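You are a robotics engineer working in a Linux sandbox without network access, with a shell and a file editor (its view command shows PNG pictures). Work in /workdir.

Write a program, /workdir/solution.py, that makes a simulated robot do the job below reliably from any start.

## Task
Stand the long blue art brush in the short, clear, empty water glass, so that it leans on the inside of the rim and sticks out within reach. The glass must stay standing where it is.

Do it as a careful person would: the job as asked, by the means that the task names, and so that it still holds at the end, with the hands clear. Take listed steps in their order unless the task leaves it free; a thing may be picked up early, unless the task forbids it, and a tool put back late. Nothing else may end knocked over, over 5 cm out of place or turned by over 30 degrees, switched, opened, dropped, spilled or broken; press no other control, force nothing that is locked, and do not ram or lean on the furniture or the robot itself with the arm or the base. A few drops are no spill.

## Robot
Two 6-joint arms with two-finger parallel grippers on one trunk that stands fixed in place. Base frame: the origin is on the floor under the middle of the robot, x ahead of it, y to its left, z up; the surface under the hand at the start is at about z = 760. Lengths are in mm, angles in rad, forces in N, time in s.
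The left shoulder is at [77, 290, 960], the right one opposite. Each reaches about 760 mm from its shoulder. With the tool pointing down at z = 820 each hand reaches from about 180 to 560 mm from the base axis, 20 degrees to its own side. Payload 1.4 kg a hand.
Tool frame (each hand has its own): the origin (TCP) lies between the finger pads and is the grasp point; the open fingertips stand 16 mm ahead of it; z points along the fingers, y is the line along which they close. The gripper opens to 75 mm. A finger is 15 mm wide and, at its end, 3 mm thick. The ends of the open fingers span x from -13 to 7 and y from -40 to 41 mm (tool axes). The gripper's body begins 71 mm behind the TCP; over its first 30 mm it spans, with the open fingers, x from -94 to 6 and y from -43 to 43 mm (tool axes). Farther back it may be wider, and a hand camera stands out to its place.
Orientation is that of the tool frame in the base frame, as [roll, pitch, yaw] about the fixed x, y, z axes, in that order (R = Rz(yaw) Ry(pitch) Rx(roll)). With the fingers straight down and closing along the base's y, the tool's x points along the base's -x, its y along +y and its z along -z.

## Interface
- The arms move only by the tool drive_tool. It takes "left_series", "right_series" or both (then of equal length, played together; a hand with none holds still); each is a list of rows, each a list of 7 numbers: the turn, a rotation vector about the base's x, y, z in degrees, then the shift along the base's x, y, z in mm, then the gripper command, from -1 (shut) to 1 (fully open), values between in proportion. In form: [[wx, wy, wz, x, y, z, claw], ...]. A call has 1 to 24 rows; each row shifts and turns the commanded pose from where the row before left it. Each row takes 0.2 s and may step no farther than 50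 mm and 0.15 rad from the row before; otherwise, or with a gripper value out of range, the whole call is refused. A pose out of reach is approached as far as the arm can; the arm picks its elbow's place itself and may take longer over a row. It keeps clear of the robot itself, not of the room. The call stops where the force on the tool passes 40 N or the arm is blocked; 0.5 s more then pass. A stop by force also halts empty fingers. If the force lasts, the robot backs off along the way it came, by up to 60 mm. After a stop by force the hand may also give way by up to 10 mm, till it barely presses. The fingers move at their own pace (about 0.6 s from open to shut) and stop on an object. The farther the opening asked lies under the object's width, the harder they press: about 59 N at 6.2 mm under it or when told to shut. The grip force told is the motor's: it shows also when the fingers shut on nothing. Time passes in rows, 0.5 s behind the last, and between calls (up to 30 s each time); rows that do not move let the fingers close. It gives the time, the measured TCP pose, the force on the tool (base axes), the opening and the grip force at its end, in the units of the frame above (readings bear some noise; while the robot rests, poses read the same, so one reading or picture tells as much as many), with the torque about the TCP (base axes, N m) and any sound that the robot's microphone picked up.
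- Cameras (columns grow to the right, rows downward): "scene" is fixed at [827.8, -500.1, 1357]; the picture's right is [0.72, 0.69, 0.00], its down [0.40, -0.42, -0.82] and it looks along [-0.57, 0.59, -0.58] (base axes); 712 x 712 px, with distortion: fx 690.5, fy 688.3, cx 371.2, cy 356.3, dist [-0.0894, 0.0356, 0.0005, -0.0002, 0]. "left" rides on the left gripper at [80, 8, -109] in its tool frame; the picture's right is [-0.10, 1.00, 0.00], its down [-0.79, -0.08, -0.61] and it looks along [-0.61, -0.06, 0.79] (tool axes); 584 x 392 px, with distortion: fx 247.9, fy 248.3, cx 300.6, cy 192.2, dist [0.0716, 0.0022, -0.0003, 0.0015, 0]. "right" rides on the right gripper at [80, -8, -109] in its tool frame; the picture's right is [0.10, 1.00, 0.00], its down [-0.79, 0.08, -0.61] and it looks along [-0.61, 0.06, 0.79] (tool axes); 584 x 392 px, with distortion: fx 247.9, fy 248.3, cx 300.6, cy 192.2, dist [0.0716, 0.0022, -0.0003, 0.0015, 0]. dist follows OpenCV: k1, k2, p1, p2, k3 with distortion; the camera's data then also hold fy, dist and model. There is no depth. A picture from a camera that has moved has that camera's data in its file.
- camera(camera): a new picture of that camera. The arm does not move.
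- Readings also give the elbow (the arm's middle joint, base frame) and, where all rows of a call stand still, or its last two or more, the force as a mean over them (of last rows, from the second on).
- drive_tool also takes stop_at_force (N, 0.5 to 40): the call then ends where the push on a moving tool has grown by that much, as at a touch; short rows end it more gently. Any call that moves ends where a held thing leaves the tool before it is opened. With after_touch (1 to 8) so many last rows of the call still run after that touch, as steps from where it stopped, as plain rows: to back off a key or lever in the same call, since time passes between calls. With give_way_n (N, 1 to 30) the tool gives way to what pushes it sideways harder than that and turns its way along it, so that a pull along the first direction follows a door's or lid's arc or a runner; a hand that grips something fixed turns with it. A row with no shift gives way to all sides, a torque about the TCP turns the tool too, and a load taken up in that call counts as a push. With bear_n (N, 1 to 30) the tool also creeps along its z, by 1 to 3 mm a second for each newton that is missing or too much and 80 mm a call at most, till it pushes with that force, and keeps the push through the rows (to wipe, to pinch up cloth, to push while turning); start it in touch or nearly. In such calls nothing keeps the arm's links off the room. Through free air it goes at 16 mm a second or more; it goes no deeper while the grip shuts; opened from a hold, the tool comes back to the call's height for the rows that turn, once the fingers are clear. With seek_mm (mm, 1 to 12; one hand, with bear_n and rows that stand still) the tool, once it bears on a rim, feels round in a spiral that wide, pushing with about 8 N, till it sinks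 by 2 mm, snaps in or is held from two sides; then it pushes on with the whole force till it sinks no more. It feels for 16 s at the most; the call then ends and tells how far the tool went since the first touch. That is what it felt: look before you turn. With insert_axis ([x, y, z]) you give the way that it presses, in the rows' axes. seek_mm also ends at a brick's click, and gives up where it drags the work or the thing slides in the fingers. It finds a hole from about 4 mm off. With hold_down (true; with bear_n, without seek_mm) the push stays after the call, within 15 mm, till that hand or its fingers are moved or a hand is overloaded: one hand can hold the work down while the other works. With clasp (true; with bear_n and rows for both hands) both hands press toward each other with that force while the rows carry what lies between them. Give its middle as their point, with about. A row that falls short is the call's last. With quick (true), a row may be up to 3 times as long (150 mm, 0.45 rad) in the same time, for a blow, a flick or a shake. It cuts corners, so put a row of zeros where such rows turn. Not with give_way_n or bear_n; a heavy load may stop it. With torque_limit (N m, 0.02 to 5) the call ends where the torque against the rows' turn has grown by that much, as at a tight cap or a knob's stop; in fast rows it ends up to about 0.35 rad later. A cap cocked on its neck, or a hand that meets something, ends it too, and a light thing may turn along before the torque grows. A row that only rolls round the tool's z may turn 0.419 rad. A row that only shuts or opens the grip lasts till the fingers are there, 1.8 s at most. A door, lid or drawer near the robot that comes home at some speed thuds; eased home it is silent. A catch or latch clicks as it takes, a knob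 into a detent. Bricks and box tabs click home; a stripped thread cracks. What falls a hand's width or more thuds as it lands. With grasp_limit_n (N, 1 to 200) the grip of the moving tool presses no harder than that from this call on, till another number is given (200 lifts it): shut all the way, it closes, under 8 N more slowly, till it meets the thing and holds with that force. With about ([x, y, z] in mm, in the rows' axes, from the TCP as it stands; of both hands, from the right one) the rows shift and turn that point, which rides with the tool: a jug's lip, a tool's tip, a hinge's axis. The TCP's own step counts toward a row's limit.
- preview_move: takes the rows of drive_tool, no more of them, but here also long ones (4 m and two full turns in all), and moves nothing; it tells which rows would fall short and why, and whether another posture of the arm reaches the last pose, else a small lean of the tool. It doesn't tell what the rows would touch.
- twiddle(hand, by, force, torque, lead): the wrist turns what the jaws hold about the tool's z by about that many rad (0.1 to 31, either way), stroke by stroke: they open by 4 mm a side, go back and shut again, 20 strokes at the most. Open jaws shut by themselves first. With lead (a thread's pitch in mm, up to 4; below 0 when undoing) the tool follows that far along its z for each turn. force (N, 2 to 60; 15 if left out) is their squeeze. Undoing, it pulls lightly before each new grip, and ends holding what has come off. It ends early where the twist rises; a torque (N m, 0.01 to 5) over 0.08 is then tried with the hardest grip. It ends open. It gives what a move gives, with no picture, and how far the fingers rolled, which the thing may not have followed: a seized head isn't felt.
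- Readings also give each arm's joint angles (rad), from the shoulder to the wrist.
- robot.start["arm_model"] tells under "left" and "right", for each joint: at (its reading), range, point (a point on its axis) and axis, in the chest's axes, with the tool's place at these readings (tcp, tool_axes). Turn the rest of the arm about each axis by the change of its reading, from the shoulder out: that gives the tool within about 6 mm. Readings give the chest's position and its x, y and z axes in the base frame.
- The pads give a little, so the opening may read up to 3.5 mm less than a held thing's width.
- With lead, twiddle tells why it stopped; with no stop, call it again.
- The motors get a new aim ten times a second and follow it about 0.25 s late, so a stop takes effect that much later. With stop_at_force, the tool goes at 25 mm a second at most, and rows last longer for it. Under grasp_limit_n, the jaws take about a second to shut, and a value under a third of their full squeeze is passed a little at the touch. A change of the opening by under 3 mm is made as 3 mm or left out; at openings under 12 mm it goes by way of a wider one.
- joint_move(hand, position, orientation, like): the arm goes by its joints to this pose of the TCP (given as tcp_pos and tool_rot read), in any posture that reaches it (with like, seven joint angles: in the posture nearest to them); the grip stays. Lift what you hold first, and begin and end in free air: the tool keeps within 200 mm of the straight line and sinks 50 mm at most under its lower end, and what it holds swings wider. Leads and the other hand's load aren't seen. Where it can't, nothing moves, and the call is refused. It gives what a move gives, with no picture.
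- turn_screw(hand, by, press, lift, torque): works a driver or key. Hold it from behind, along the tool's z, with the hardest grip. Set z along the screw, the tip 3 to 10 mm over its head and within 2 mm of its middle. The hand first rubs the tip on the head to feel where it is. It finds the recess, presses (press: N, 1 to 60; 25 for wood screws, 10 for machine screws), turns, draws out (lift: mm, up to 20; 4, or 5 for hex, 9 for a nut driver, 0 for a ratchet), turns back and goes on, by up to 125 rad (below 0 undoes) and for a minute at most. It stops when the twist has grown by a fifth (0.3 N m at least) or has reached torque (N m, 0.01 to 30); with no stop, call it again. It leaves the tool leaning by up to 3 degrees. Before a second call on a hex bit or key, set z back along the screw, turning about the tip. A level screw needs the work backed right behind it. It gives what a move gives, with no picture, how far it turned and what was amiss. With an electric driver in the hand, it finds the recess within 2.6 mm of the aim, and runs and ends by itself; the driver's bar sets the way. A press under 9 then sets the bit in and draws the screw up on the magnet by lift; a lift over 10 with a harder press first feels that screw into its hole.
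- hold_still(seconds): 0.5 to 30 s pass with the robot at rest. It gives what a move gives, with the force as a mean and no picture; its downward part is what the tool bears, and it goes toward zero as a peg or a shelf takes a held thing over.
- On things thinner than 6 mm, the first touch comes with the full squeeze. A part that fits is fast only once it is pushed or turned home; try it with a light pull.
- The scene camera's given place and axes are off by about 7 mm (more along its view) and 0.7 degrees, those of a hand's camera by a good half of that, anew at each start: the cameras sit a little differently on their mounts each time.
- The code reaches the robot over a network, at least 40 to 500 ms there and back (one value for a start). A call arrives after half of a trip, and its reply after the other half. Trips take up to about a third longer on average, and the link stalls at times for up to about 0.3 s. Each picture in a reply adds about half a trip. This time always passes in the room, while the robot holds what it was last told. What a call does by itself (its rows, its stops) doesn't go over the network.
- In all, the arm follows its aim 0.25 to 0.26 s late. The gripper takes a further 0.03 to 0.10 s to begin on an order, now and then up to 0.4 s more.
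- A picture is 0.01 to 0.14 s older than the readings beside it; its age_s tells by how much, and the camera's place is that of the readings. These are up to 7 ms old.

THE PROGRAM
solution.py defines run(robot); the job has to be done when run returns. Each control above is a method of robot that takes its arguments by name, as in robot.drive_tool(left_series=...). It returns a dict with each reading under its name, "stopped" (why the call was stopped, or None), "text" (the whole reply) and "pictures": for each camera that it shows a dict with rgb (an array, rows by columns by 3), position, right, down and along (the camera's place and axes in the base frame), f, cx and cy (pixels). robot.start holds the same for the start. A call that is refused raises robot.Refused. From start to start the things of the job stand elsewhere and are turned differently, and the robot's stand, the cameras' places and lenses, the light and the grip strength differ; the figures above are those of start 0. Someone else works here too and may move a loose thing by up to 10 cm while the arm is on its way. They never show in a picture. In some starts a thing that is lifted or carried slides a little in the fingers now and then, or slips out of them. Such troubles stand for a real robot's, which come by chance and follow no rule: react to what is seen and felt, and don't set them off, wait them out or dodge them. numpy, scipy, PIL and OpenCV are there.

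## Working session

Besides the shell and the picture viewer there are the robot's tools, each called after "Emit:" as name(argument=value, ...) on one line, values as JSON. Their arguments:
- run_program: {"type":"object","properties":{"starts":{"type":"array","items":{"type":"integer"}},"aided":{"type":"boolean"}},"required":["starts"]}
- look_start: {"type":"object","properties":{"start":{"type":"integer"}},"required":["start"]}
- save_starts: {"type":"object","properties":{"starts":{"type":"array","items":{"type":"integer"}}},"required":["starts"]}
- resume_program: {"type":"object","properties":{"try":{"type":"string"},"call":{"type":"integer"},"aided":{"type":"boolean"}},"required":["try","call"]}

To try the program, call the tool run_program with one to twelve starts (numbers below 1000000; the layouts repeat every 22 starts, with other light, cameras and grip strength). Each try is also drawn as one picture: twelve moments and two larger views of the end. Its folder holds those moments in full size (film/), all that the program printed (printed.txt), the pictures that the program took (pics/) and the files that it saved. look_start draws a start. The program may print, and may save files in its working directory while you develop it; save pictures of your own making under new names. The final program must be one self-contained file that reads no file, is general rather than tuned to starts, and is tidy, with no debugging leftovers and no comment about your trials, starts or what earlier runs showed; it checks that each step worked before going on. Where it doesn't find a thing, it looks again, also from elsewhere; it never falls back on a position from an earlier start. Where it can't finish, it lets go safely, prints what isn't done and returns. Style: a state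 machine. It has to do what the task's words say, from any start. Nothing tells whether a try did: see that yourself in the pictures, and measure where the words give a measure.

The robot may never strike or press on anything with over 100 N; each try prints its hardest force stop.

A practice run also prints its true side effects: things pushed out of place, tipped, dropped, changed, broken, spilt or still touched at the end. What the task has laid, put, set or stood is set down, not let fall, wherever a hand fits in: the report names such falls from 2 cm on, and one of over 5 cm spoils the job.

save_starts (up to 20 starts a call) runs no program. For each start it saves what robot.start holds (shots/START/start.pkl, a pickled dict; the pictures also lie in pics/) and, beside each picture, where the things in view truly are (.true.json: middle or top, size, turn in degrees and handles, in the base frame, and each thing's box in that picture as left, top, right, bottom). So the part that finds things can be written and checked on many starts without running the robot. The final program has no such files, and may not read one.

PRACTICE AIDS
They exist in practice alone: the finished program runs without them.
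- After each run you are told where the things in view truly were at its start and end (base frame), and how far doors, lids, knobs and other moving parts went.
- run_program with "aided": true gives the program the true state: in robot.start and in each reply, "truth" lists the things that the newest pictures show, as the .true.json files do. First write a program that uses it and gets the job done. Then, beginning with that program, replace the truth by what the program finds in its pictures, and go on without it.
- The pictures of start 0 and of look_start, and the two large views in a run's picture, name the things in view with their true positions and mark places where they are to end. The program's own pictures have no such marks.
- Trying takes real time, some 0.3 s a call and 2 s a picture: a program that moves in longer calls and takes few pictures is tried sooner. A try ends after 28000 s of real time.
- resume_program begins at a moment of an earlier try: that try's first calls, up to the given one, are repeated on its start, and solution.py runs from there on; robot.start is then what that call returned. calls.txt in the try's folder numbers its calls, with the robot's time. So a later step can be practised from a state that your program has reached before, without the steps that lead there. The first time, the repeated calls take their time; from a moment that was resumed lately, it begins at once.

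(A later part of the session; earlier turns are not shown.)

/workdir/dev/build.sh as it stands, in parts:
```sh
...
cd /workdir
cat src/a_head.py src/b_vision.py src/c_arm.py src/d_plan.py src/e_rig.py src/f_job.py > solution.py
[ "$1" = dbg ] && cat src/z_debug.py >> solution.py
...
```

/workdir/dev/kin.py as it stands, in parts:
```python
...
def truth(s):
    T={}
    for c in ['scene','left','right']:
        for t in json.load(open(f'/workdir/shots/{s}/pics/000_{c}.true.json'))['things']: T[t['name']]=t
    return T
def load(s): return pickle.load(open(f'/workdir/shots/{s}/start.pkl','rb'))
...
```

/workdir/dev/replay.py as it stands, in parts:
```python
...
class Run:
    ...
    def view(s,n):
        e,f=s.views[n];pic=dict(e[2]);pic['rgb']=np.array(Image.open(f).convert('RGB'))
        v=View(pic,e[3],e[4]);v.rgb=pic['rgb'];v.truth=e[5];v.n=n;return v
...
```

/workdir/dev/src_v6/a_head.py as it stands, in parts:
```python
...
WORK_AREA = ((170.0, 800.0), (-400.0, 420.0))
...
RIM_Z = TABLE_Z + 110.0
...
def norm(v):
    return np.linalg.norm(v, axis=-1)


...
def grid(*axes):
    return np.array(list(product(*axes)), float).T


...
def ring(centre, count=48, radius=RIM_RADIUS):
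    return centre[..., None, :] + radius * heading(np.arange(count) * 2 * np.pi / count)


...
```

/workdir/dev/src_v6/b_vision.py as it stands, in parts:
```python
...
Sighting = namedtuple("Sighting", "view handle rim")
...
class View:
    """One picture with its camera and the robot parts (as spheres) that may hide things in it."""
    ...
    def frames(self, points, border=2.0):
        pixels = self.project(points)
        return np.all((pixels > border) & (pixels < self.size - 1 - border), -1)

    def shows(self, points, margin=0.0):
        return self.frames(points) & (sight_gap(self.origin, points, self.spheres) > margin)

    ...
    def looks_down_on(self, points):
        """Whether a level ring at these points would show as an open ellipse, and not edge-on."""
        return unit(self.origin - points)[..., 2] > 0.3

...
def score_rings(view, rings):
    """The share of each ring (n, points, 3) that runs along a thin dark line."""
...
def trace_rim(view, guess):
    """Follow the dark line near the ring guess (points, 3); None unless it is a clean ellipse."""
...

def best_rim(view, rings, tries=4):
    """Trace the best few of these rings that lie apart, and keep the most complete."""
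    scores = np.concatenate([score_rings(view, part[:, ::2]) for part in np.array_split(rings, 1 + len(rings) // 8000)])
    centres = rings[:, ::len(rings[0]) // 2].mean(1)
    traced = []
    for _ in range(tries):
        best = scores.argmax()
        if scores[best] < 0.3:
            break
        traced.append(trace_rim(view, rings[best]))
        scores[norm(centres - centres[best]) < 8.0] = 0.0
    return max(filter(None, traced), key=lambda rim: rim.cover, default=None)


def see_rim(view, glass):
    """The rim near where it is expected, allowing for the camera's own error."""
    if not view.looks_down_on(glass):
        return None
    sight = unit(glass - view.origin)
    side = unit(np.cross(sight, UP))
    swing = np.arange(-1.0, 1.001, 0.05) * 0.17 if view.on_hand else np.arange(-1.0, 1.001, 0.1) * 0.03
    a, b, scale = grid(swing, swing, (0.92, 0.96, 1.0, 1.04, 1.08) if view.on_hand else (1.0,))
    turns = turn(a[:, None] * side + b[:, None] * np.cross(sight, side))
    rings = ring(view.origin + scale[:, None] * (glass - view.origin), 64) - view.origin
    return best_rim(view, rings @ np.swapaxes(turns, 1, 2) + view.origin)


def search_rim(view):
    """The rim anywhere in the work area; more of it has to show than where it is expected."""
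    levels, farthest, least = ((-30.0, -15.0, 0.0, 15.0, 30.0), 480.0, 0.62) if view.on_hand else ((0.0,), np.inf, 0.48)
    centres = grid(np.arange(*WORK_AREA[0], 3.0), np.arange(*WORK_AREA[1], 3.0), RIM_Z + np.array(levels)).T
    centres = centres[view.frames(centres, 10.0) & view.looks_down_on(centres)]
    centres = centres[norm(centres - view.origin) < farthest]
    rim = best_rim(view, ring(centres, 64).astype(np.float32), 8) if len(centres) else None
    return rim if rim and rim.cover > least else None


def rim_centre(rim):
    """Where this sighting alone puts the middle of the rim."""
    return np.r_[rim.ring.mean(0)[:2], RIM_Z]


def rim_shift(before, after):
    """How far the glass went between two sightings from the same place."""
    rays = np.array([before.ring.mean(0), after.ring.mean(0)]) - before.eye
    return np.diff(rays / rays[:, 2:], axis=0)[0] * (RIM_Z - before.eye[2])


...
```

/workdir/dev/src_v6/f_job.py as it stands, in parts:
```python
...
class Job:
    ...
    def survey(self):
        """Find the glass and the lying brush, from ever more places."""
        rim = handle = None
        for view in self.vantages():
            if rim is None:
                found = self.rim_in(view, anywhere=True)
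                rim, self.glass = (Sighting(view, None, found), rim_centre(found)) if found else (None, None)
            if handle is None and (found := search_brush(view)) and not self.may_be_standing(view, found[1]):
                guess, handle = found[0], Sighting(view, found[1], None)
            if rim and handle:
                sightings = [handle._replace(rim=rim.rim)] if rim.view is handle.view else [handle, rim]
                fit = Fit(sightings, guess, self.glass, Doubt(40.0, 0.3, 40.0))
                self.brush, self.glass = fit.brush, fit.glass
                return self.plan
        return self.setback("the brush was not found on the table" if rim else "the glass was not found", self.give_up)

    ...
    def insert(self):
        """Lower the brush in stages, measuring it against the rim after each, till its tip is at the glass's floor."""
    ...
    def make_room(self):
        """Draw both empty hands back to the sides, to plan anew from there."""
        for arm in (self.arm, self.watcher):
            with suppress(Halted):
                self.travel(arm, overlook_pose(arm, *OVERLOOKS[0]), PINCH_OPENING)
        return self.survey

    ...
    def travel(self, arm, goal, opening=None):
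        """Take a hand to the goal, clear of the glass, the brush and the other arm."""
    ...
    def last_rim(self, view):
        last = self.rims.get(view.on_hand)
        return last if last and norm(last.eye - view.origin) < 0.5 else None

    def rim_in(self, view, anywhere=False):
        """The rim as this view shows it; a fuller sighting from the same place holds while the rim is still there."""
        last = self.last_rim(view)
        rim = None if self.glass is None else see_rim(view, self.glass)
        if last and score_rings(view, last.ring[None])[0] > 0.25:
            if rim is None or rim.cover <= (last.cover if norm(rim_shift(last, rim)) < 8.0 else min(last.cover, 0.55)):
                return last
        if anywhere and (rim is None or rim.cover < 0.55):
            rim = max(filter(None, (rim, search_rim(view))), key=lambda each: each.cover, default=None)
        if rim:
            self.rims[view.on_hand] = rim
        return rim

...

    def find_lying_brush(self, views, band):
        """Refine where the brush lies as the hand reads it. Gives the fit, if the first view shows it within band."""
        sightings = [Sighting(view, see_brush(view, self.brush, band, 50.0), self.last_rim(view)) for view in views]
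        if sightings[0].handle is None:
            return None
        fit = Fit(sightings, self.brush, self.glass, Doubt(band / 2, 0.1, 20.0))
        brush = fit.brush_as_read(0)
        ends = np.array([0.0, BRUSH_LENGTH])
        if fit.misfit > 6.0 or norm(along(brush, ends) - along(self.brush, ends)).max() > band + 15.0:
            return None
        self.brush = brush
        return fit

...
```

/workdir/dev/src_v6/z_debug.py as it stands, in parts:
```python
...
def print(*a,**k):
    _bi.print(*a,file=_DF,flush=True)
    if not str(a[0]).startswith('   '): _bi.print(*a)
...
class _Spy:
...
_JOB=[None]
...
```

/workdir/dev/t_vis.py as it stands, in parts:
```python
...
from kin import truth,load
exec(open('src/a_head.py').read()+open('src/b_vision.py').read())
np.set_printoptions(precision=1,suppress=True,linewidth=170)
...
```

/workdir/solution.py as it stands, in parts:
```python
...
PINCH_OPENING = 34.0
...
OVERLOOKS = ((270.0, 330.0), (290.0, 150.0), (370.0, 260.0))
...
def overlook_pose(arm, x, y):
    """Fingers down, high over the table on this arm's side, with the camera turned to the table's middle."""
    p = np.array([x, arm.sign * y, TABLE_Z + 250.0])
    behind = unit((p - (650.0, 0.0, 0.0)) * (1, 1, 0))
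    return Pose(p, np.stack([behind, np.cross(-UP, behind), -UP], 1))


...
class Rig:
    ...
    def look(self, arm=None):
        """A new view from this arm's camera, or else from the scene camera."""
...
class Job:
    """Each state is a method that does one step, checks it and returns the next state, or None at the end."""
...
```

```bash
cd /workdir; cat > dev/rimstats.py <<'EOF'
import sys, json, glob, re, pickle, numpy as np
sys.path.insert(0,'/workdir/dev'); sys.path.insert(0,'/workdir')
from kin import truth
from PIL import Image
exec(''.join(open(f'/workdir/src/{n}.py').read() for n in('a_head','b_vision')))
def pic(p):
    d=json.load(open(p+'.json')); d['rgb']=np.array(Image.open(p+'.png').convert('RGB')); return d
G={s:np.r_[truth(s)['brush water glass']['centre'][:2],870.] for s in range(22)}
def cands(v,n=10):
    centres = grid(np.arange(*WORK_AREA[0], 3.0), np.arange(*WORK_AREA[1], 3.0), [RIM_Z]).T
    centres = centres[v.frames(centres, 10.0) & v.looks_down_on(centres)]
    rings=ring(centres,64).astype(np.float32)
    scores=np.concatenate([score_rings(v,p[:,::2]) for p in np.array_split(rings,1+len(rings)//8000)])
    out=[]
    for _ in range(n):
        b=scores.argmax()
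        if scores[b]<0.3: break
        r=trace_rim(v,rings[b])
        if r:
            c=r.ring.mean(0)
            sc=[score_rings(v,(c+k*(r.ring-c))[None])[0] for k in (0.6,0.75,1.0,1.25,1.4)]
            shape=norm((r.ring-c)-(rings[b]-rings[b].mean(0))).max()
            out.append((rim_centre(r),r.cover,scores[b],sc,shape))
        scores[norm(centres-centres[b])<8.0]=0
    return out
files=[(int(f.split('/')[3]),f[:-4]) for f in glob.glob('/workdir/shots/*/pics/000_scene.png')]
for d in glob.glob('/workdir/runs/02[04]_start*')+glob.glob('/workdir/runs/019_start*'):
    s=int(d.split('start')[-1]); fs=sorted(glob.glob(d+'/pics/*scene.png'))
    files+=[(s,f[:-4]) for f in fs[:1]+fs[3:9:2]]
res=[]
for s,f in sorted(files):
    v=View(pic(f),np.array([[0,0,-1000,1.]]))
    res.append((s,f,G[s%22],cands(v)))
pickle.dump(res,open('/workdir/dev/rimstats.pkl','wb'))
EOF
time python3 dev/rimstats.py; python3 - <<'EOF'
import pickle,numpy as np
np.set_printoptions(precision=2,suppress=True,linewidth=200)
res=pickle.load(open('/workdir/dev/rimstats.pkl','rb'))
for s,f,g,c in res:
    t=[x for x in c if np.linalg.norm(x[0]-g)<35]; n=[x for x in c if np.linalg.norm(x[0]-g)>=35]
    t=max(t,key=lambda x:x[1],default=None); n=max(n,key=lambda x:x[1],default=None)
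    fm=lambda x: '-' if x is None else '%s cov %.2f sc %.2f %s sh %.1f'%(x[0][:2].round(),x[1],x[2],np.array(x[3]),x[4])
    if n is not None or t is None or t[1]<0.75: print(s,s%22,f[-9:-6],'T',fm(t),' | F',fm(n))
print(len(res))
EOF
```

```text
2 2 000 T [ 441. -148.] cov 0.45 sc 0.44 [0.   0.   0.49 0.   0.01] sh 1.7  | F -
5 5 000 T [ 347. -122.] cov 0.80 sc 0.81 [0.   0.   0.81 0.   0.  ] sh 1.4  | F [ 644. -208.] cov 0.44 sc 0.49 [0.2  0.11 0.47 0.27 0.17] sh 1.2
8 8 000 T [407. -49.] cov 0.77 sc 0.75 [0.   0.   0.76 0.   0.  ] sh 1.1  | F [ 549. -218.] cov 0.41 sc 0.34 [0.   0.02 0.28 0.08 0.  ] sh 3.9
9 9 016 T [434. -46.] cov 1.00 sc 1.00 [0. 0. 1. 0. 0.] sh 0.9  | F [ 626. -124.] cov 0.41 sc 0.49 [0.19 0.1  0.45 0.21 0.17] sh 1.6
9 9 045 T [434. -46.] cov 1.00 sc 1.00 [0. 0. 1. 0. 0.] sh 0.8  | F [ 626. -124.] cov 0.44 sc 0.45 [0.15 0.14 0.44 0.21 0.14] sh 1.2
9 9 000 T [434. -46.] cov 1.00 sc 1.00 [0. 0. 1. 0. 0.] sh 0.9  | F [ 626. -124.] cov 0.42 sc 0.50 [0.14 0.11 0.43 0.2  0.17] sh 1.2
10 10 000 T [ 391. -110.] cov 0.89 sc 0.35 [0.   0.   0.87 0.   0.  ] sh 3.1  | F [614. -37.] cov 0.44 sc 0.30 [0.08 0.07 0.28 0.1  0.02] sh 2.7
11 11 000 T [446. -88.] cov 0.53 sc 0.44 [0.02 0.02 0.49 0.04 0.  ] sh 2.1  | F [662.  86.] cov 0.47 sc 0.46 [0.13 0.13 0.42 0.19 0.18] sh 1.9
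13 13 000 T [353. -97.] cov 0.64 sc 0.64 [0.03 0.   0.63 0.02 0.  ] sh 0.8  | F -
18 18 000 T [374.  -1.] cov 0.56 sc 0.53 [0.   0.   0.58 0.01 0.01] sh 1.2  | F -
19 19 000 T [407.  17.] cov 0.70 sc 0.71 [0.   0.   0.74 0.   0.  ] sh 1.3  | F [764.  -7.] cov 0.44 sc 0.42 [0.2  0.15 0.41 0.18 0.16] sh 2.0
21 21 000 T [380. -76.] cov 0.78 sc 0.79 [0.   0.   0.78 0.   0.01] sh 0.6  | F [794. -13.] cov 0.42 sc 0.39 [0.22 0.21 0.39 0.26 0.14] sh 1.9
30 8 000 T [395. -46.] cov 1.00 sc 0.97 [0.   0.02 1.   0.   0.  ] sh 1.1  | F [711. -19.] cov 0.47 sc 0.43 [0.27 0.29 0.38 0.21 0.22] sh 2.6
31 9 000 T [447. -15.] cov 0.61 sc 0.41 [0.   0.   0.77 0.   0.  ] sh 3.0  | F [452. -11.] cov 0.80 sc 0.75 [0.   0.   0.79 0.   0.  ] sh 1.7
32 10 000 T [ 383. -119.] cov 0.70 sc 0.36 [0.   0.07 0.69 0.   0.  ] sh 6.4  | F -
35 13 000 T [341. -94.] cov 0.62 sc 0.58 [0.   0.01 0.6  0.01 0.  ] sh 1.2  | F [791. -76.] cov 0.41 sc 0.47 [0.18 0.13 0.44 0.25 0.22] sh 1.9
36 14 000 T [380. -13.] cov 0.73 sc 0.67 [0.   0.   0.69 0.   0.03] sh 0.7  | F -
38 16 000 T [365. -22.] cov 0.77 sc 0.81 [0.   0.   0.81 0.01 0.01] sh 0.5  | F [738. -19.] cov 0.47 sc 0.46 [0.32 0.23 0.45 0.23 0.2 ] sh 3.2
301 15 000 T [421. -43.] cov 0.64 sc 0.66 [0.   0.   0.68 0.08 0.08] sh 2.1  | F [ 725. -187.] cov 0.50 sc 0.61 [0.24 0.18 0.6  0.24 0.2 ] sh 2.0
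301 15 005 T [421. -43.] cov 0.64 sc 0.67 [0.   0.   0.7  0.06 0.09] sh 2.1  | F [ 524. -329.] cov 0.48 sc 0.63 [0.05 0.08 0.55 0.06 0.01] sh 7.8
301 15 022 T [418. -47.] cov 0.44 sc 0.41 [0.   0.02 0.47 0.02 0.06] sh 4.7  | F [ 524. -329.] cov 0.50 sc 0.65 [0.05 0.08 0.54 0.08 0.01] sh 7.2
301 15 038 T [418. -47.] cov 0.47 sc 0.40 [0.   0.   0.55 0.03 0.06] sh 6.0  | F [ 524. -329.] cov 0.50 sc 0.65 [0.05 0.07 0.6  0.04 0.01] sh 6.5
302 16 000 T [362. -25.] cov 0.59 sc 0.59 [0.   0.02 0.56 0.01 0.03] sh 0.4  | F -
302 16 005 T [362. -25.] cov 0.59 sc 0.59 [0.01 0.02 0.57 0.01 0.02] sh 0.4  | F -
302 16 022 T [362. -25.] cov 0.59 sc 0.59 [0.01 0.02 0.56 0.   0.03] sh 0.4  | F -
302 16 031 T [362. -25.] cov 0.59 sc 0.59 [0.   0.02 0.56 0.01 0.02] sh 0.4  | F -
304 18 000 T [374. -17.] cov 0.70 sc 0.69 [0.   0.   0.72 0.   0.  ] sh 1.8  | F -
304 18 005 T [374. -17.] cov 0.69 sc 0.69 [0.   0.   0.72 0.   0.  ] sh 1.8  | F -
304 18 020 T [374. -17.] cov 0.66 sc 0.66 [0.   0.   0.67 0.   0.  ] sh 1.8  | F -
304 18 030 T [374. -17.] cov 0.70 sc 0.70 [0.   0.   0.72 0.   0.  ] sh 1.8  | F -
305 19 000 T [401.   8.] cov 0.97 sc 0.86 [0.   0.   0.93 0.   0.03] sh 1.9  | F [746. -41.] cov 0.44 sc 0.47 [0.23 0.15 0.41 0.27 0.21] sh 2.8
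305 19 005 T [401.   8.] cov 0.97 sc 0.85 [0.   0.   0.93 0.   0.02] sh 1.9  | F [746. -41.] cov 0.42 sc 0.46 [0.2  0.16 0.4  0.23 0.22] sh 2.7
305 19 021 T [401.   8.] cov 0.97 sc 0.86 [0.   0.   0.94 0.   0.02] sh 1.8  | F [746. -41.] cov 0.42 sc 0.49 [0.25 0.19 0.4  0.26 0.22] sh 2.6
305 19 030 T [401.   8.] cov 0.92 sc 0.82 [0.   0.   0.9  0.   0.02] sh 1.8  | F [692. -55.] cov 0.45 sc 0.46 [0.14 0.15 0.45 0.15 0.13] sh 1.1
307 21 000 T [374. -91.] cov 0.64 sc 0.64 [0.   0.01 0.64 0.01 0.  ] sh 0.8  | F -
307 21 005 T [374. -91.] cov 0.66 sc 0.64 [0.   0.01 0.64 0.   0.  ] sh 0.8  | F -
307 21 012 T [374. -91.] cov 0.66 sc 0.64 [0.   0.   0.64 0.   0.  ] sh 0.8  | F -
307 21 016 T [374. -91.] cov 0.66 sc 0.68 [0.   0.   0.66 0.   0.  ] sh 0.8  | F -
308 0 000 T [ 339. -196.] cov 1.00 sc 1.00 [0.   0.   1.   0.   0.01] sh 1.3  | F [ 569. -213.] cov 0.45 sc 0.50 [0.14 0.14 0.44 0.12 0.12] sh 2.0
308 0 005 T [ 339. -196.] cov 1.00 sc 1.00 [0. 0. 1. 0. 0.] sh 1.3  | F [ 597. -181.] cov 0.44 sc 0.44 [0.17 0.09 0.45 0.11 0.17] sh 2.1
308 0 012 T [ 339. -196.] cov 1.00 sc 1.00 [0. 0. 1. 0. 0.] sh 1.3  | F [ 597. -181.] cov 0.42 sc 0.44 [0.17 0.12 0.47 0.11 0.18] sh 2.4
308 0 015 T [ 339. -196.] cov 1.00 sc 1.00 [0. 0. 1. 0. 0.] sh 1.3  | F [ 596. -181.] cov 0.44 sc 0.45 [0.16 0.1  0.47 0.17 0.14] sh 1.9
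309 1 000 T [401. -10.] cov 0.69 sc 0.70 [0.  0.  0.7 0.  0. ] sh 0.8  | F -
309 1 005 T [401. -10.] cov 0.70 sc 0.73 [0.   0.   0.72 0.   0.  ] sh 0.8  | F -
309 1 029 T [401. -10.] cov 0.70 sc 0.73 [0.   0.   0.72 0.   0.  ] sh 0.8  | F -
309 1 040 T [401. -10.] cov 0.70 sc 0.73 [0.   0.   0.72 0.   0.  ] sh 0.8  | F -
88
real	1m10.072s
user	1m12.722s
sys	0m4.923s
```

```bash
cd /workdir; python3 - <<'EOF'
import re
p='src/b_vision.py'; s=open(p).read()
old=s[s.index('def best_rim('):s.index('def see_rim(')]
new='''def trace_best(view, rings, tries):
    """The rims that can be traced along the best few of these rings that lie apart."""
    scores = np.concatenate([score_rings(view, part[:, ::2]) for part in np.array_split(rings, 1 + len(rings) // 8000)])
    centres = rings[:, ::len(rings[0]) // 2].mean(1)
    traced = []
    for _ in range(tries):
        best = scores.argmax()
        if scores[best] < 0.3:
            break
        traced.append(trace_rim(view, rings[best]))
        scores[norm(centres - centres[best]) < 8.0] = 0.0
    return list(filter(None, traced))


def fullest(rims):
    return max(filter(None, rims), key=lambda rim: rim.cover, default=None)


def distinctness(view, rim):
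    """The share of the rim that was seen, less what print or clutter would give to any ring there."""
    centre = rim.ring.mean(0)
    others = centre + np.multiply.outer((0.6, 0.75, 1.25, 1.4), rim.ring - centre)
    return rim.cover - 1.5 * score_rings(view, others).mean()


'''
s=s.replace(old,new)
s=s.replace("    return best_rim(view, rings @ np.swapaxes(turns, 1, 2) + view.origin)\n","    return fullest(trace_best(view, rings @ np.swapaxes(turns, 1, 2) + view.origin, 4))\n")
old=s[s.index('def search_rim('):s.index('def rim_centre(')]
new='''def search_rim(view, near=None):
    """The rim anywhere in the work area, or else around near; it has to stand out more than where it is expected."""
    levels, farthest, least = ((-30.0, -15.0, 0.0, 15.0, 30.0), 480.0, 0.58) if view.on_hand else ((0.0,), np.inf, 0.48)
    centres = grid(np.arange(*WORK_AREA[0], 3.0), np.arange(*WORK_AREA[1], 3.0), RIM_Z + np.array(levels)).T
    centres = centres[view.frames(centres, 10.0) & view.looks_down_on(centres)]
    centres = centres[norm(centres - view.origin) < farthest]
    if near is not None:
        centres = centres[norm(centres - near) < 150.0]
    rims = trace_best(view, ring(centres, 64).astype(np.float32), 12) if len(centres) else []
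    return fullest(rim for rim in rims if distinctness(view, rim) > least)


'''
s=s.replace(old,new)
open(p,'w').write(s)
EOF
cat > dev/rimstats2.py <<'EOF'
import sys, json, glob, re, pickle, numpy as np
sys.path.insert(0,'/workdir/dev'); sys.path.insert(0,'/workdir')
from kin import truth
from PIL import Image
exec(''.join(open(f'/workdir/src/{n}.py').read() for n in('a_head','b_vision')))
np.set_printoptions(precision=2,suppress=True,linewidth=200)
def pic(p):
    d=json.load(open(p+'.json')); d['rgb']=np.array(Image.open(p+'.png').convert('RGB')); return d
G={s:np.r_[truth(s)['brush water glass']['centre'][:2],870.] for s in range(22)}
files=[(int(f.split('/')[3]),f[:-4]) for c in ('left','right') for f in glob.glob(f'/workdir/shots/*/pics/000_{c}.png')]
for d in glob.glob('/workdir/runs/024_start*'):
    s=int(d.split('start')[-1]); fs=sorted(glob.glob(d+'/pics/*left.png')+glob.glob(d+'/pics/*right.png'))
    files+=[(s,f[:-4]) for f in fs[2:(14 if s==301 else 9)]]
files=sorted(files)[int(sys.argv[1])::2]
for s,f in files:
    v=View(pic(f),np.array([[0,0,-1000,1.]]),np.zeros(3))
    centres = grid(np.arange(*WORK_AREA[0], 3.0), np.arange(*WORK_AREA[1], 3.0), RIM_Z + np.array((-30.0, -15.0, 0.0, 15.0, 30.0))).T
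    centres = centres[v.frames(centres, 10.0) & v.looks_down_on(centres)]
    centres = centres[norm(centres - v.origin) < 480]
    rims=trace_best(v, ring(centres, 64).astype(np.float32), 12) if len(centres) else []
    g=G[s%22]
    t=fullest(r for r in rims if norm(rim_centre(r)-g)<55); n=max((r for r in rims if norm(rim_centre(r)-g)>=55),key=lambda r:distinctness(v,r),default=None)
    fm=lambda r:'-' if r is None else '%s cov %.2f d %.2f'%((rim_centre(r)-g)[:2].round(),r.cover,distinctness(v,r))
    if (t and distinctness(v,t)<0.75) or (n and n.cover>0.45): print(s,f[-9:],'T',fm(t),'| F',fm(n),flush=True)
print(len(files))
EOF
(python3 dev/rimstats2.py 0 > /tmp/a0 & python3 dev/rimstats2.py 1 > /tmp/a1; wait); sort -n /tmp/a0 /tmp/a1
```

```text
0 000_right T [ 0. -3.] cov 0.67 d 0.65 | F [248. 116.] cov 0.44 d 0.38
1 000_right T [13.  1.] cov 0.59 d 0.58 | F -
2 /000_left T [-1. -9.] cov 0.44 d 0.38 | F -
3 000_right T [-6.  6.] cov 0.62 d 0.62 | F -
4 000_right T [33.  6.] cov 0.53 d 0.38 | F -
7 /000_left T [ 3. 14.] cov 0.50 d 0.47 | F [ 30. -49.] cov 0.42 d 0.40
8 /000_left T [3. 2.] cov 0.41 d 0.39 | F -
9 /000_left T [ 12. -15.] cov 0.53 d 0.49 | F -
9 000_right T [-4. 16.] cov 0.91 d 0.89 | F [47. 30.] cov 0.78 d 0.76
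11 000_right T [ 7. -4.] cov 0.62 d 0.57 | F [125.  -8.] cov 0.47 d 0.43
12 000_right T [ 8. -8.] cov 0.56 d 0.50 | F [ 104. -250.] cov 0.41 d 0.30
13 /000_left T [-14. -11.] cov 0.97 d 0.97 | F [ 25. -55.] cov 0.80 d 0.80
14 000_right T [29. 15.] cov 0.70 d 0.69 | F -
15 /000_left T [15.  6.] cov 0.47 d 0.41 | F -
15 000_right T [21. 15.] cov 0.42 d 0.42 | F -
16 /000_left T [0. 4.] cov 0.98 d 0.98 | F [ 26. -51.] cov 0.50 d 0.50
17 /000_left T [ 3. 11.] cov 0.62 d 0.60 | F -
17 000_right T [26. 33.] cov 0.58 d 0.58 | F -
18 /000_left T [-10.   6.] cov 0.64 d 0.63 | F -
19 /000_left T [1. 6.] cov 0.53 d 0.48 | F [ 44. -46.] cov 0.47 d 0.46
19 000_right T [34. -1.] cov 0.69 d 0.69 | F -
20 /000_left T [-1. -6.] cov 0.56 d 0.56 | F -
23 /000_left T [-5. -0.] cov 0.66 d 0.64 | F -
24 /000_left T [-2.  0.] cov 0.48 d 0.41 | F -
24 000_right T [4. 9.] cov 0.72 d 0.65 | F [177.  34.] cov 0.41 d 0.33
25 000_right T [42. 13.] cov 0.66 d 0.60 | F [  48. -109.] cov 0.44 d 0.33
26 000_right T [ 6. -5.] cov 0.45 d 0.45 | F -
27 /000_left T [ 11. -11.] cov 0.59 d 0.58 | F [ 35. -47.] cov 0.50 d 0.49
28 /000_left T [ 29. -32.] cov 0.47 d 0.44 | F [165. 315.] cov 0.42 d 0.39
28 000_right T [-1.  1.] cov 0.67 d 0.65 | F -
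29 /000_left T [-9.  8.] cov 0.55 d 0.50 | F -
29 000_right T [-13.   3.] cov 0.72 d 0.70 | F -
30 000_right T [33.  9.] cov 0.66 d 0.65 | F -
31 000_right T [-1. 21.] cov 0.95 d 0.87 | F [51. 42.] cov 0.75 d 0.68
33 000_right T [ 0. -4.] cov 0.70 d 0.64 | F -
34 000_right T [ 8. -8.] cov 0.59 d 0.54 | F -
36 000_right T [31. 16.] cov 0.41 d 0.41 | F -
37 /000_left T [ 39. -12.] cov 0.45 d 0.35 | F -
39 /000_left T [3. 3.] cov 0.59 d 0.57 | F [ 44. -48.] cov 0.42 d 0.38
39 000_right T [31. 37.] cov 0.56 d 0.56 | F -
81
81
300 004_right T [13.  6.] cov 0.83 d 0.81 | F [-11.  58.] cov 0.59 d 0.50
300 018_right T [16.  9.] cov 0.84 d 0.84 | F [27. 52.] cov 0.59 d 0.57
301 004_right T [-0. -3.] cov 0.80 d 0.71 | F -
303 /016_left T [ -3. -33.] cov 0.62 d 0.60 | F [-15. -58.] cov 0.61 d 0.58
303 011_right T [12.  9.] cov 0.80 d 0.74 | F [166. 129.] cov 0.48 d 0.16
303 020_right T [-12.   9.] cov 0.45 d 0.45 | F -
304 004_right T [2. 0.] cov 0.83 d 0.82 | F [-12.  58.] cov 0.56 d 0.51
304 032_right T [2. 0.] cov 0.84 d 0.83 | F [ 2. 62.] cov 0.52 d 0.47
305 004_right T [ -2. -15.] cov 0.70 d 0.63 | F [43. 45.] cov 0.59 d 0.52
305 026_right T [10.  3.] cov 0.77 d 0.75 | F [42. 46.] cov 0.61 d 0.60
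305 029_right T [10.  3.] cov 0.77 d 0.75 | F [43. 46.] cov 0.58 d 0.55
305 032_right T [10.  3.] cov 0.73 d 0.71 | F [45. 49.] cov 0.55 d 0.51
306 004_right T [-3. -4.] cov 0.62 d 0.53 | F -
306 026_right T [-6. -7.] cov 0.70 d 0.68 | F -
307 015_right T [17. 11.] cov 0.83 d 0.82 | F [29. 57.] cov 0.55 d 0.44
308 /007_left T - | F [156. 141.] cov 0.52 d 0.45
308 014_right T [  9. -12.] cov 0.86 d 0.86 | F [299. -77.] cov 0.47 d 0.36
310 004_right T [-12.  -9.] cov 0.64 d 0.60 | F -
310 030_right T [-12.  -9.] cov 0.62 d 0.60 | F [54. 53.] cov 0.45 d 0.40
310 033_right T [-12.  -9.] cov 0.56 d 0.53 | F [54. 53.] cov 0.45 d 0.40
310 036_right T [-12.  -9.] cov 0.58 d 0.54 | F [54. 53.] cov 0.45 d 0.39
```

```bash
cd /workdir; python3 - <<'EOF'
p='src/b_vision.py'; s=open(p).read()
s=s.replace("astype(np.float32), 12) if len","astype(np.float32), 8) if len")
old=s[s.index('def distinctness('):s.index('def see_rim(')]
s=s.replace(old, old+'''def in_sight(view, rim):
    return score_rings(view, rim.ring[None])[0] > 0.25


''')
open(p,'w').write(s)

p='src/f_job.py'; s=open(p).read()
old=s[s.index('    def rim_in('):s.index('    def find_lying_brush(')]
new='''    def rim_in(self, view, search=False):
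        """The rim in this view; a fuller sighting from the same place holds while it is in sight or the robot hides it."""
        last = self.last_rim(view)
        rim = None if self.glass is None else see_rim(view, self.glass)
        hidden = self.glass is not None and not view.shows(ring(self.glass, 12)).all()
        if last and (hidden or in_sight(view, last)):
            if rim is None or rim.cover <= (last.cover if norm(rim_shift(last, rim)) < 8.0 else min(last.cover, 0.55)):
                return last
        if search and not hidden and (rim is None or rim.cover < 0.55):
            rim = fullest((rim, search_rim(view, self.glass)))
        if rim:
            self.rims[view.on_hand] = rim
        return rim

    def glass_moved(self, *views):
        """Whether the first of these views that shows the glass has it elsewhere; its new place is then noted."""
        for view in views:
            last, rim = self.last_rim(view), self.rim_in(view, search=True)
            if rim and in_sight(view, rim):
                shift = rim_shift(last, rim) if last else rim_centre(rim) - self.glass
                if norm(shift) < (12.0 if last else 55.0):
                    return False
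                print("  the glass has moved")
                self.glass, self.rims = self.glass + shift, {view.on_hand: rim}
                return True
        return False

'''
s=s.replace(old,new)
s=s.replace('''            if rim is None:
                found = self.rim_in(view, anywhere=True)
                rim, self.glass = (Sighting(view, None, found), rim_centre(found)) if found else (None, None)
''','''            if rim is None and (found := self.rim_in(view, search=True)):
                rim, self.glass = Sighting(view, None, found), rim_centre(found)
''')
s=s.replace('''        """Draw both empty hands back to the sides, to plan anew from there."""
        for arm in (self.arm, self.watcher):
            with suppress(Halted):
                self.travel(arm, overlook_pose(arm, *OVERLOOKS[0]), PINCH_OPENING)
''','''        """Draw both empty hands back to the sides and search for the glass with all cameras, to plan anew."""
        for arm in (self.arm, self.watcher):
            with suppress(Halted):
                self.travel(arm, overlook_pose(arm, *OVERLOOKS[0]), PINCH_OPENING)
        rim = fullest(search_rim(self.rig.look(arm)) for arm in (None, *self.rig.arms))
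        self.glass, self.rims = rim_centre(rim) if rim else None, {}
''')
open(p,'w').write(s)
EOF
dev/build.sh; awk 'length>120{print FILENAME": "FNR}' solution.py; cat src/z_fault.py src/z_fault2.py; cat dev/build.sh
```

```text
1615 solution.py
solution.py: 1526

# ---- dev fault injection (lets the brush go at a chosen moment, to practise the recovery)
import sys as _sys
_MODE=[None];_DONE=[False]
def _caller():
    f=_sys._getframe()
    names=[]
    while f: names.append(f.f_code.co_name);f=f.f_back
    return names
class _Faulty:
    def __init__(s,r):
        s._r=r;s.start=r.start;s.Refused=r.Refused;s.n=0
    def __getattr__(s,n): return getattr(s._r,n)
    def drive_tool(s,**k):
        key=next(iter(k));rows=k[key];J=_JOB[0];names=_caller()
        mode,frac=_MODE[0]
        if not _DONE[0] and J.held is not None and key.startswith(J.arm.side) and mode in names and rows[0][6]<-0.99:
            s.n+=1
            if mode!='insert' or s.n>=frac:
                _DONE[0]=True
                cut=max(1,int(len(rows)*frac)) if mode!='insert' else len(rows)
                s._r.drive_tool(**{key:rows[:cut]})
                s._r.drive_tool(**{key:[[0]*6+[-0.5]]*3})
                rep=dict(s._r.drive_tool(**{key:[[0]*6+[-1]]*3}))
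                rep['stopped']='INJECTED: the held thing left the tool'
                return rep
        return s._r.drive_tool(**k)
def run(robot):
    modes=[('pinch',0.6),('carry',0.3),('carry',0.6),('carry',1.0),('aim',1.0),('insert',2),('insert',3),('carry',0.45)]
    _MODE[0]=modes[int(abs(robot.start['pictures']['scene']['position'][0])*100)%len(modes)]
    print('FAULT',_MODE[0])
    J=Job(_Faulty(_Spy(robot)));_JOB[0]=J
    try: J.run()
    finally: _pk.dump(_LOG,open('log.pkl','wb'))

# ---- dev injection: exercises the seldom-used branches
class Job2(Job):
    mode=None;done=False
    def closing_views(s):
        g=Job.closing_views(s)
        if s.mode in (0,1): next(g)
        return g
    def fake_glass(s):
        d=np.array([45.,-60.,0.]) if s.glass[1]>-100 else np.array([50.,55.,0.])
        s.glass=s.glass+d
        s.rims={k:r._replace(ring=r.ring+d) for k,r in s.rims.items()}
    def carry(s):
        if s.mode==0 and not s.done: s.done=True;s.fake_glass()
        return Job.carry(s)
    def aim(s):
        if s.mode==1 and not s.done:
            s.done=True;s.entries=99
            return s.replan
        return Job.aim(s)
    def release(s):
        if s.mode==2 and not s.done:
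            s.done=True;s.trouble='INJECTED'
            return s.give_up
        return Job.release(s)
def run(robot):
    J=Job2(_Spy(robot));_JOB[0]=J
    J.mode=int(abs(robot.start['pictures']['scene']['position'][0])*100)%3
    print('MODE',J.mode)
    try: J.run()
    finally: _pk.dump(_LOG,open('log.pkl','wb'))
#!/bin/bash
cd /workdir
cat src/a_head.py src/b_vision.py src/c_arm.py src/d_plan.py src/e_rig.py src/f_job.py > solution.py
[ "$1" = dbg ] && cat src/z_debug.py >> solution.py
python3 -c "import ast;ast.parse(open('solution.py').read())"; wc -l solution.py
```

```bash
cd /workdir; sed -i 's|"""The rim in this view; a fuller sighting from the same place holds while it is in sight or the robot hides it."""|"""The rim in this view; a fuller sighting from there holds while it is in sight or behind the robot."""|' src/f_job.py; dev/build.sh dbg; awk 'length>120{print FILENAME": "FNR}' src/[a-f]_*.py
```

```text
1689 solution.py
```

Emit:
run_program(starts=[301,2], aided=true)

```text
start 301: the program ran to its end; ended at 70 s after 46 calls; force stops 0; side effects: none; picture: runs/025_start301/film.png
truly, at the start (base frame, mm): art brush middle [532.0, 144.0, 765.0], turned -13.0 degrees; water jar top [422.0, -37.0, 769.0], turned 78.0 degrees; brush water glass middle [422.0, -37.0, 815.0], turned 78.0 degrees; yellow blending tool middle [357.0, -364.0, 796.0], turned -135.0 degrees; pink dye pad lid middle [483.0, -280.0, 778.0], turned -111.0 degrees; pink dye ink pad middle [483.0, -280.0, 773.0], turned -111.0 degrees; coral dye pad lid middle [468.0, -318.0, 778.0], turned -111.0 degrees; coral dye ink pad middle [468.0, -318.0, 773.0], turned -111.0 degrees; wooden stamp middle [269.0, -417.0, 772.0], turned -127.0 degrees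; pink blending tool middle [407.0, -414.0, 796.0], turned -135.0 degrees; wooden stamp middle [325.0, -453.0, 772.0], turned -141.0 degrees; orange card flap middle [608.0, -219.0, 768.0], turned to -0.0 degrees (shut 0.0, open 178.0)
truly, at the end (base frame, mm): art brush middle [398.0, -25.0, 868.0], turned -27.0 degrees; water jar top [422.0, -37.0, 769.0], turned 78.0 degrees; pink dye pad lid middle [483.0, -280.0, 778.0], turned -111.0 degrees; pink dye ink pad middle [483.0, -280.0, 773.0], turned -111.0 degrees; orange card flap middle [608.0, -219.0, 768.0], turned to -0.0 degrees (shut 0.0, open 178.0); coral dye pad lid middle [468.0, -318.0, 778.0], turned -111.0 degrees; brush water glass middle [422.0, -37.0, 815.0], turned 78.0 degrees; coral dye ink pad middle [468.0, -318.0, 773.0], turned -111.0 degrees; yellow pigment pad lid middle [567.0, -380.0, 815.0], turned -164.0 degrees; yellow pigment ink pad middle [567.0, -380.0, 809.0], turned -164.0 degrees; orange greeting card middle [629.0, -258.0, 767.0], turned -156.0 degrees; red pigment pad lid middle [569.0, -379.0, 797.0], turned -159.0 degrees; red pigment ink pad middle [569.0, -379.0, 791.0], turned -159.0 degrees; green pigment pad lid middle [569.0, -375.0, 779.0], turned -157.0 degrees; green pigment ink pad middle [569.0, -375.0, 773.0], turned -157.0 degrees; yellow blending tool middle [357.0, -364.0, 796.0], turned -135.0 degrees
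truly, parts that move: orange card flap turns from 0 (shut) to 178 (open) degrees: -0 at the start, -0 to -0 on the way, -0 at the end; pale pink greeting card front turns from 0 (shut) to 178 (open) degrees: -0 at the start, -0 to -0 on the way, -0 at the end; dragonfly greeting card front turns from 0 (shut) to 178 (open) degrees: -0 at the start, -0 to -0 on the way, -0 at the end
survey
plan
post_lookout
approach
descend
pinch
carry
aim
insert
release
verify
finish
Done: the brush stands in the glass and leans on the rim.

start 2: the program ran to its end; ended at 76 s after 56 calls; force stops 0; side effects: none; picture: runs/025_start2/film.png
truly, at the start (base frame, mm): art brush middle [540.0, 71.0, 765.0], turned -132.0 degrees; water jar top [440.0, -148.0, 769.0], turned -110.0 degrees; brush water glass middle [440.0, -148.0, 815.0], turned -110.0 degrees; pink dye pad lid middle [518.0, -315.0, 778.0], turned -111.0 degrees; yellow blending tool middle [392.0, -400.0, 796.0], turned -135.0 degrees; pink dye ink pad middle [518.0, -315.0, 773.0], turned -111.0 degrees; coral dye pad lid middle [503.0, -354.0, 778.0], turned -111.0 degrees; coral dye ink pad middle [503.0, -354.0, 773.0], turned -111.0 degrees; pink blending tool middle [442.0, -449.0, 796.0], turned -135.0 degrees; wooden stamp middle [304.0, -453.0, 772.0], turned -127.0 degrees; orange card flap middle [643.0, -255.0, 768.0], turned to -0.0 degrees (shut 0.0, open 178.0); wooden stamp middle [361.0, -488.0, 772.0], turned -141.0 degrees; yellow pigment pad lid middle [602.0, -416.0, 815.0], turned -164.0 degrees; yellow pigment ink pad middle [602.0, -416.0, 809.0], turned -164.0 degrees; red pigment pad lid middle [604.0, -414.0, 797.0], turned -159.0 degrees; red pigment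 ink pad middle [604.0, -414.0, 791.0], turned -159.0 degrees
truly, at the end (base frame, mm): art brush middle [413.0, -146.0, 869.0], turned 172.0 degrees; water jar top [440.0, -148.0, 769.0], turned -110.0 degrees; brush water glass middle [440.0, -148.0, 815.0], turned -110.0 degrees; pink dye pad lid middle [518.0, -315.0, 778.0], turned -111.0 degrees; yellow blending tool middle [392.0, -400.0, 796.0], turned -135.0 degrees; pink dye ink pad middle [518.0, -315.0, 773.0], turned -111.0 degrees; coral dye pad lid middle [503.0, -354.0, 778.0], turned -111.0 degrees; coral dye ink pad middle [503.0, -354.0, 773.0], turned -111.0 degrees; pink blending tool middle [442.0, -449.0, 796.0], turned -135.0 degrees; orange card flap middle [643.0, -255.0, 768.0], turned to -0.0 degrees (shut 0.0, open 178.0); yellow pigment pad lid middle [602.0, -416.0, 815.0], turned -164.0 degrees; wooden stamp middle [304.0, -453.0, 772.0], turned -127.0 degrees; yellow pigment ink pad middle [602.0, -416.0, 809.0], turned -164.0 degrees
truly, parts that move: orange card flap turns from 0 (shut) to 178 (open) degrees: -0 at the start, -0 to -0 on the way, -0 at the end; punch lever turns from 0 (shut) to 15 (open) degrees: -0 at the start, -0 to -0 on the way, -0 at the end; dragonfly greeting card front turns from 0 (shut) to 178 (open) degrees: -0 at the start, -0 to -0 on the way, -0 at the end
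survey
plan
post_lookout
approach
descend
  the brush is not under the hand
step_back
survey
plan
post_lookout
approach
descend
pinch
carry
aim
insert
release
verify
finish
Done: the brush stands in the glass and leans on the rim.
```

```bash
cd /workdir; cat > src/z_fault3.py <<'EOF'

# ---- dev injection: wrong beliefs about the glass
class Job3(Job):
    mode=None;done=False
    def fake_glass(s):
        d=np.array([45.,-60.,0.]) if s.glass[1]>-100 else np.array([50.,55.,0.])
        s.glass=s.glass+d
        s.rims={k:r._replace(ring=r.ring+d) for k,r in s.rims.items()}
    def plan(s):
        if s.mode==0 and not s.done:
            s.done=True;s.glass=np.array([560.,-230.,RIM_Z]);s.rims={}
        return Job.plan(s)
    def carry(s):
        if s.mode==1 and not s.done: s.done=True;s.fake_glass()
        return Job.carry(s)
    def aim(s):
        if s.mode==2 and not s.done: s.done=True;s.fake_glass()
        return Job.aim(s)
def run(robot):
    J=Job3(_Spy(robot));_JOB[0]=J
    import os
    J.mode=int(abs(robot.start['pictures']['scene']['position'][0])*100)%3
    print('MODE',J.mode)
    try: J.run()
    finally: _pk.dump(_LOG,open('log.pkl','wb'))
EOF
dev/build.sh dbg; cat src/z_fault3.py >> solution.py; python3 - <<'EOF'
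import sys; sys.path.insert(0,'/workdir/dev')
from kin import load
print({s:int(abs(load(s)['pictures']['scene']['position'][0])*100)%3 for s in range(40)})
EOF
```

```text
1689 solution.py
{0: 1, 1: 0, 2: 2, 3: 0, 4: 0, 5: 2, 6: 1, 7: 2, 8: 2, 9: 0, 10: 0, 11: 0, 12: 0, 13: 2, 14: 2, 15: 1, 16: 0, 17: 0, 18: 2, 19: 1, 20: 0, 21: 2, 22: 1, 23: 1, 24: 2, 25: 0, 26: 1, 27: 1, 28: 0, 29: 0, 30: 2, 31: 0, 32: 2, 33: 0, 34: 1, 35: 1, 36: 0, 37: 1, 38: 1, 39: 0}
```

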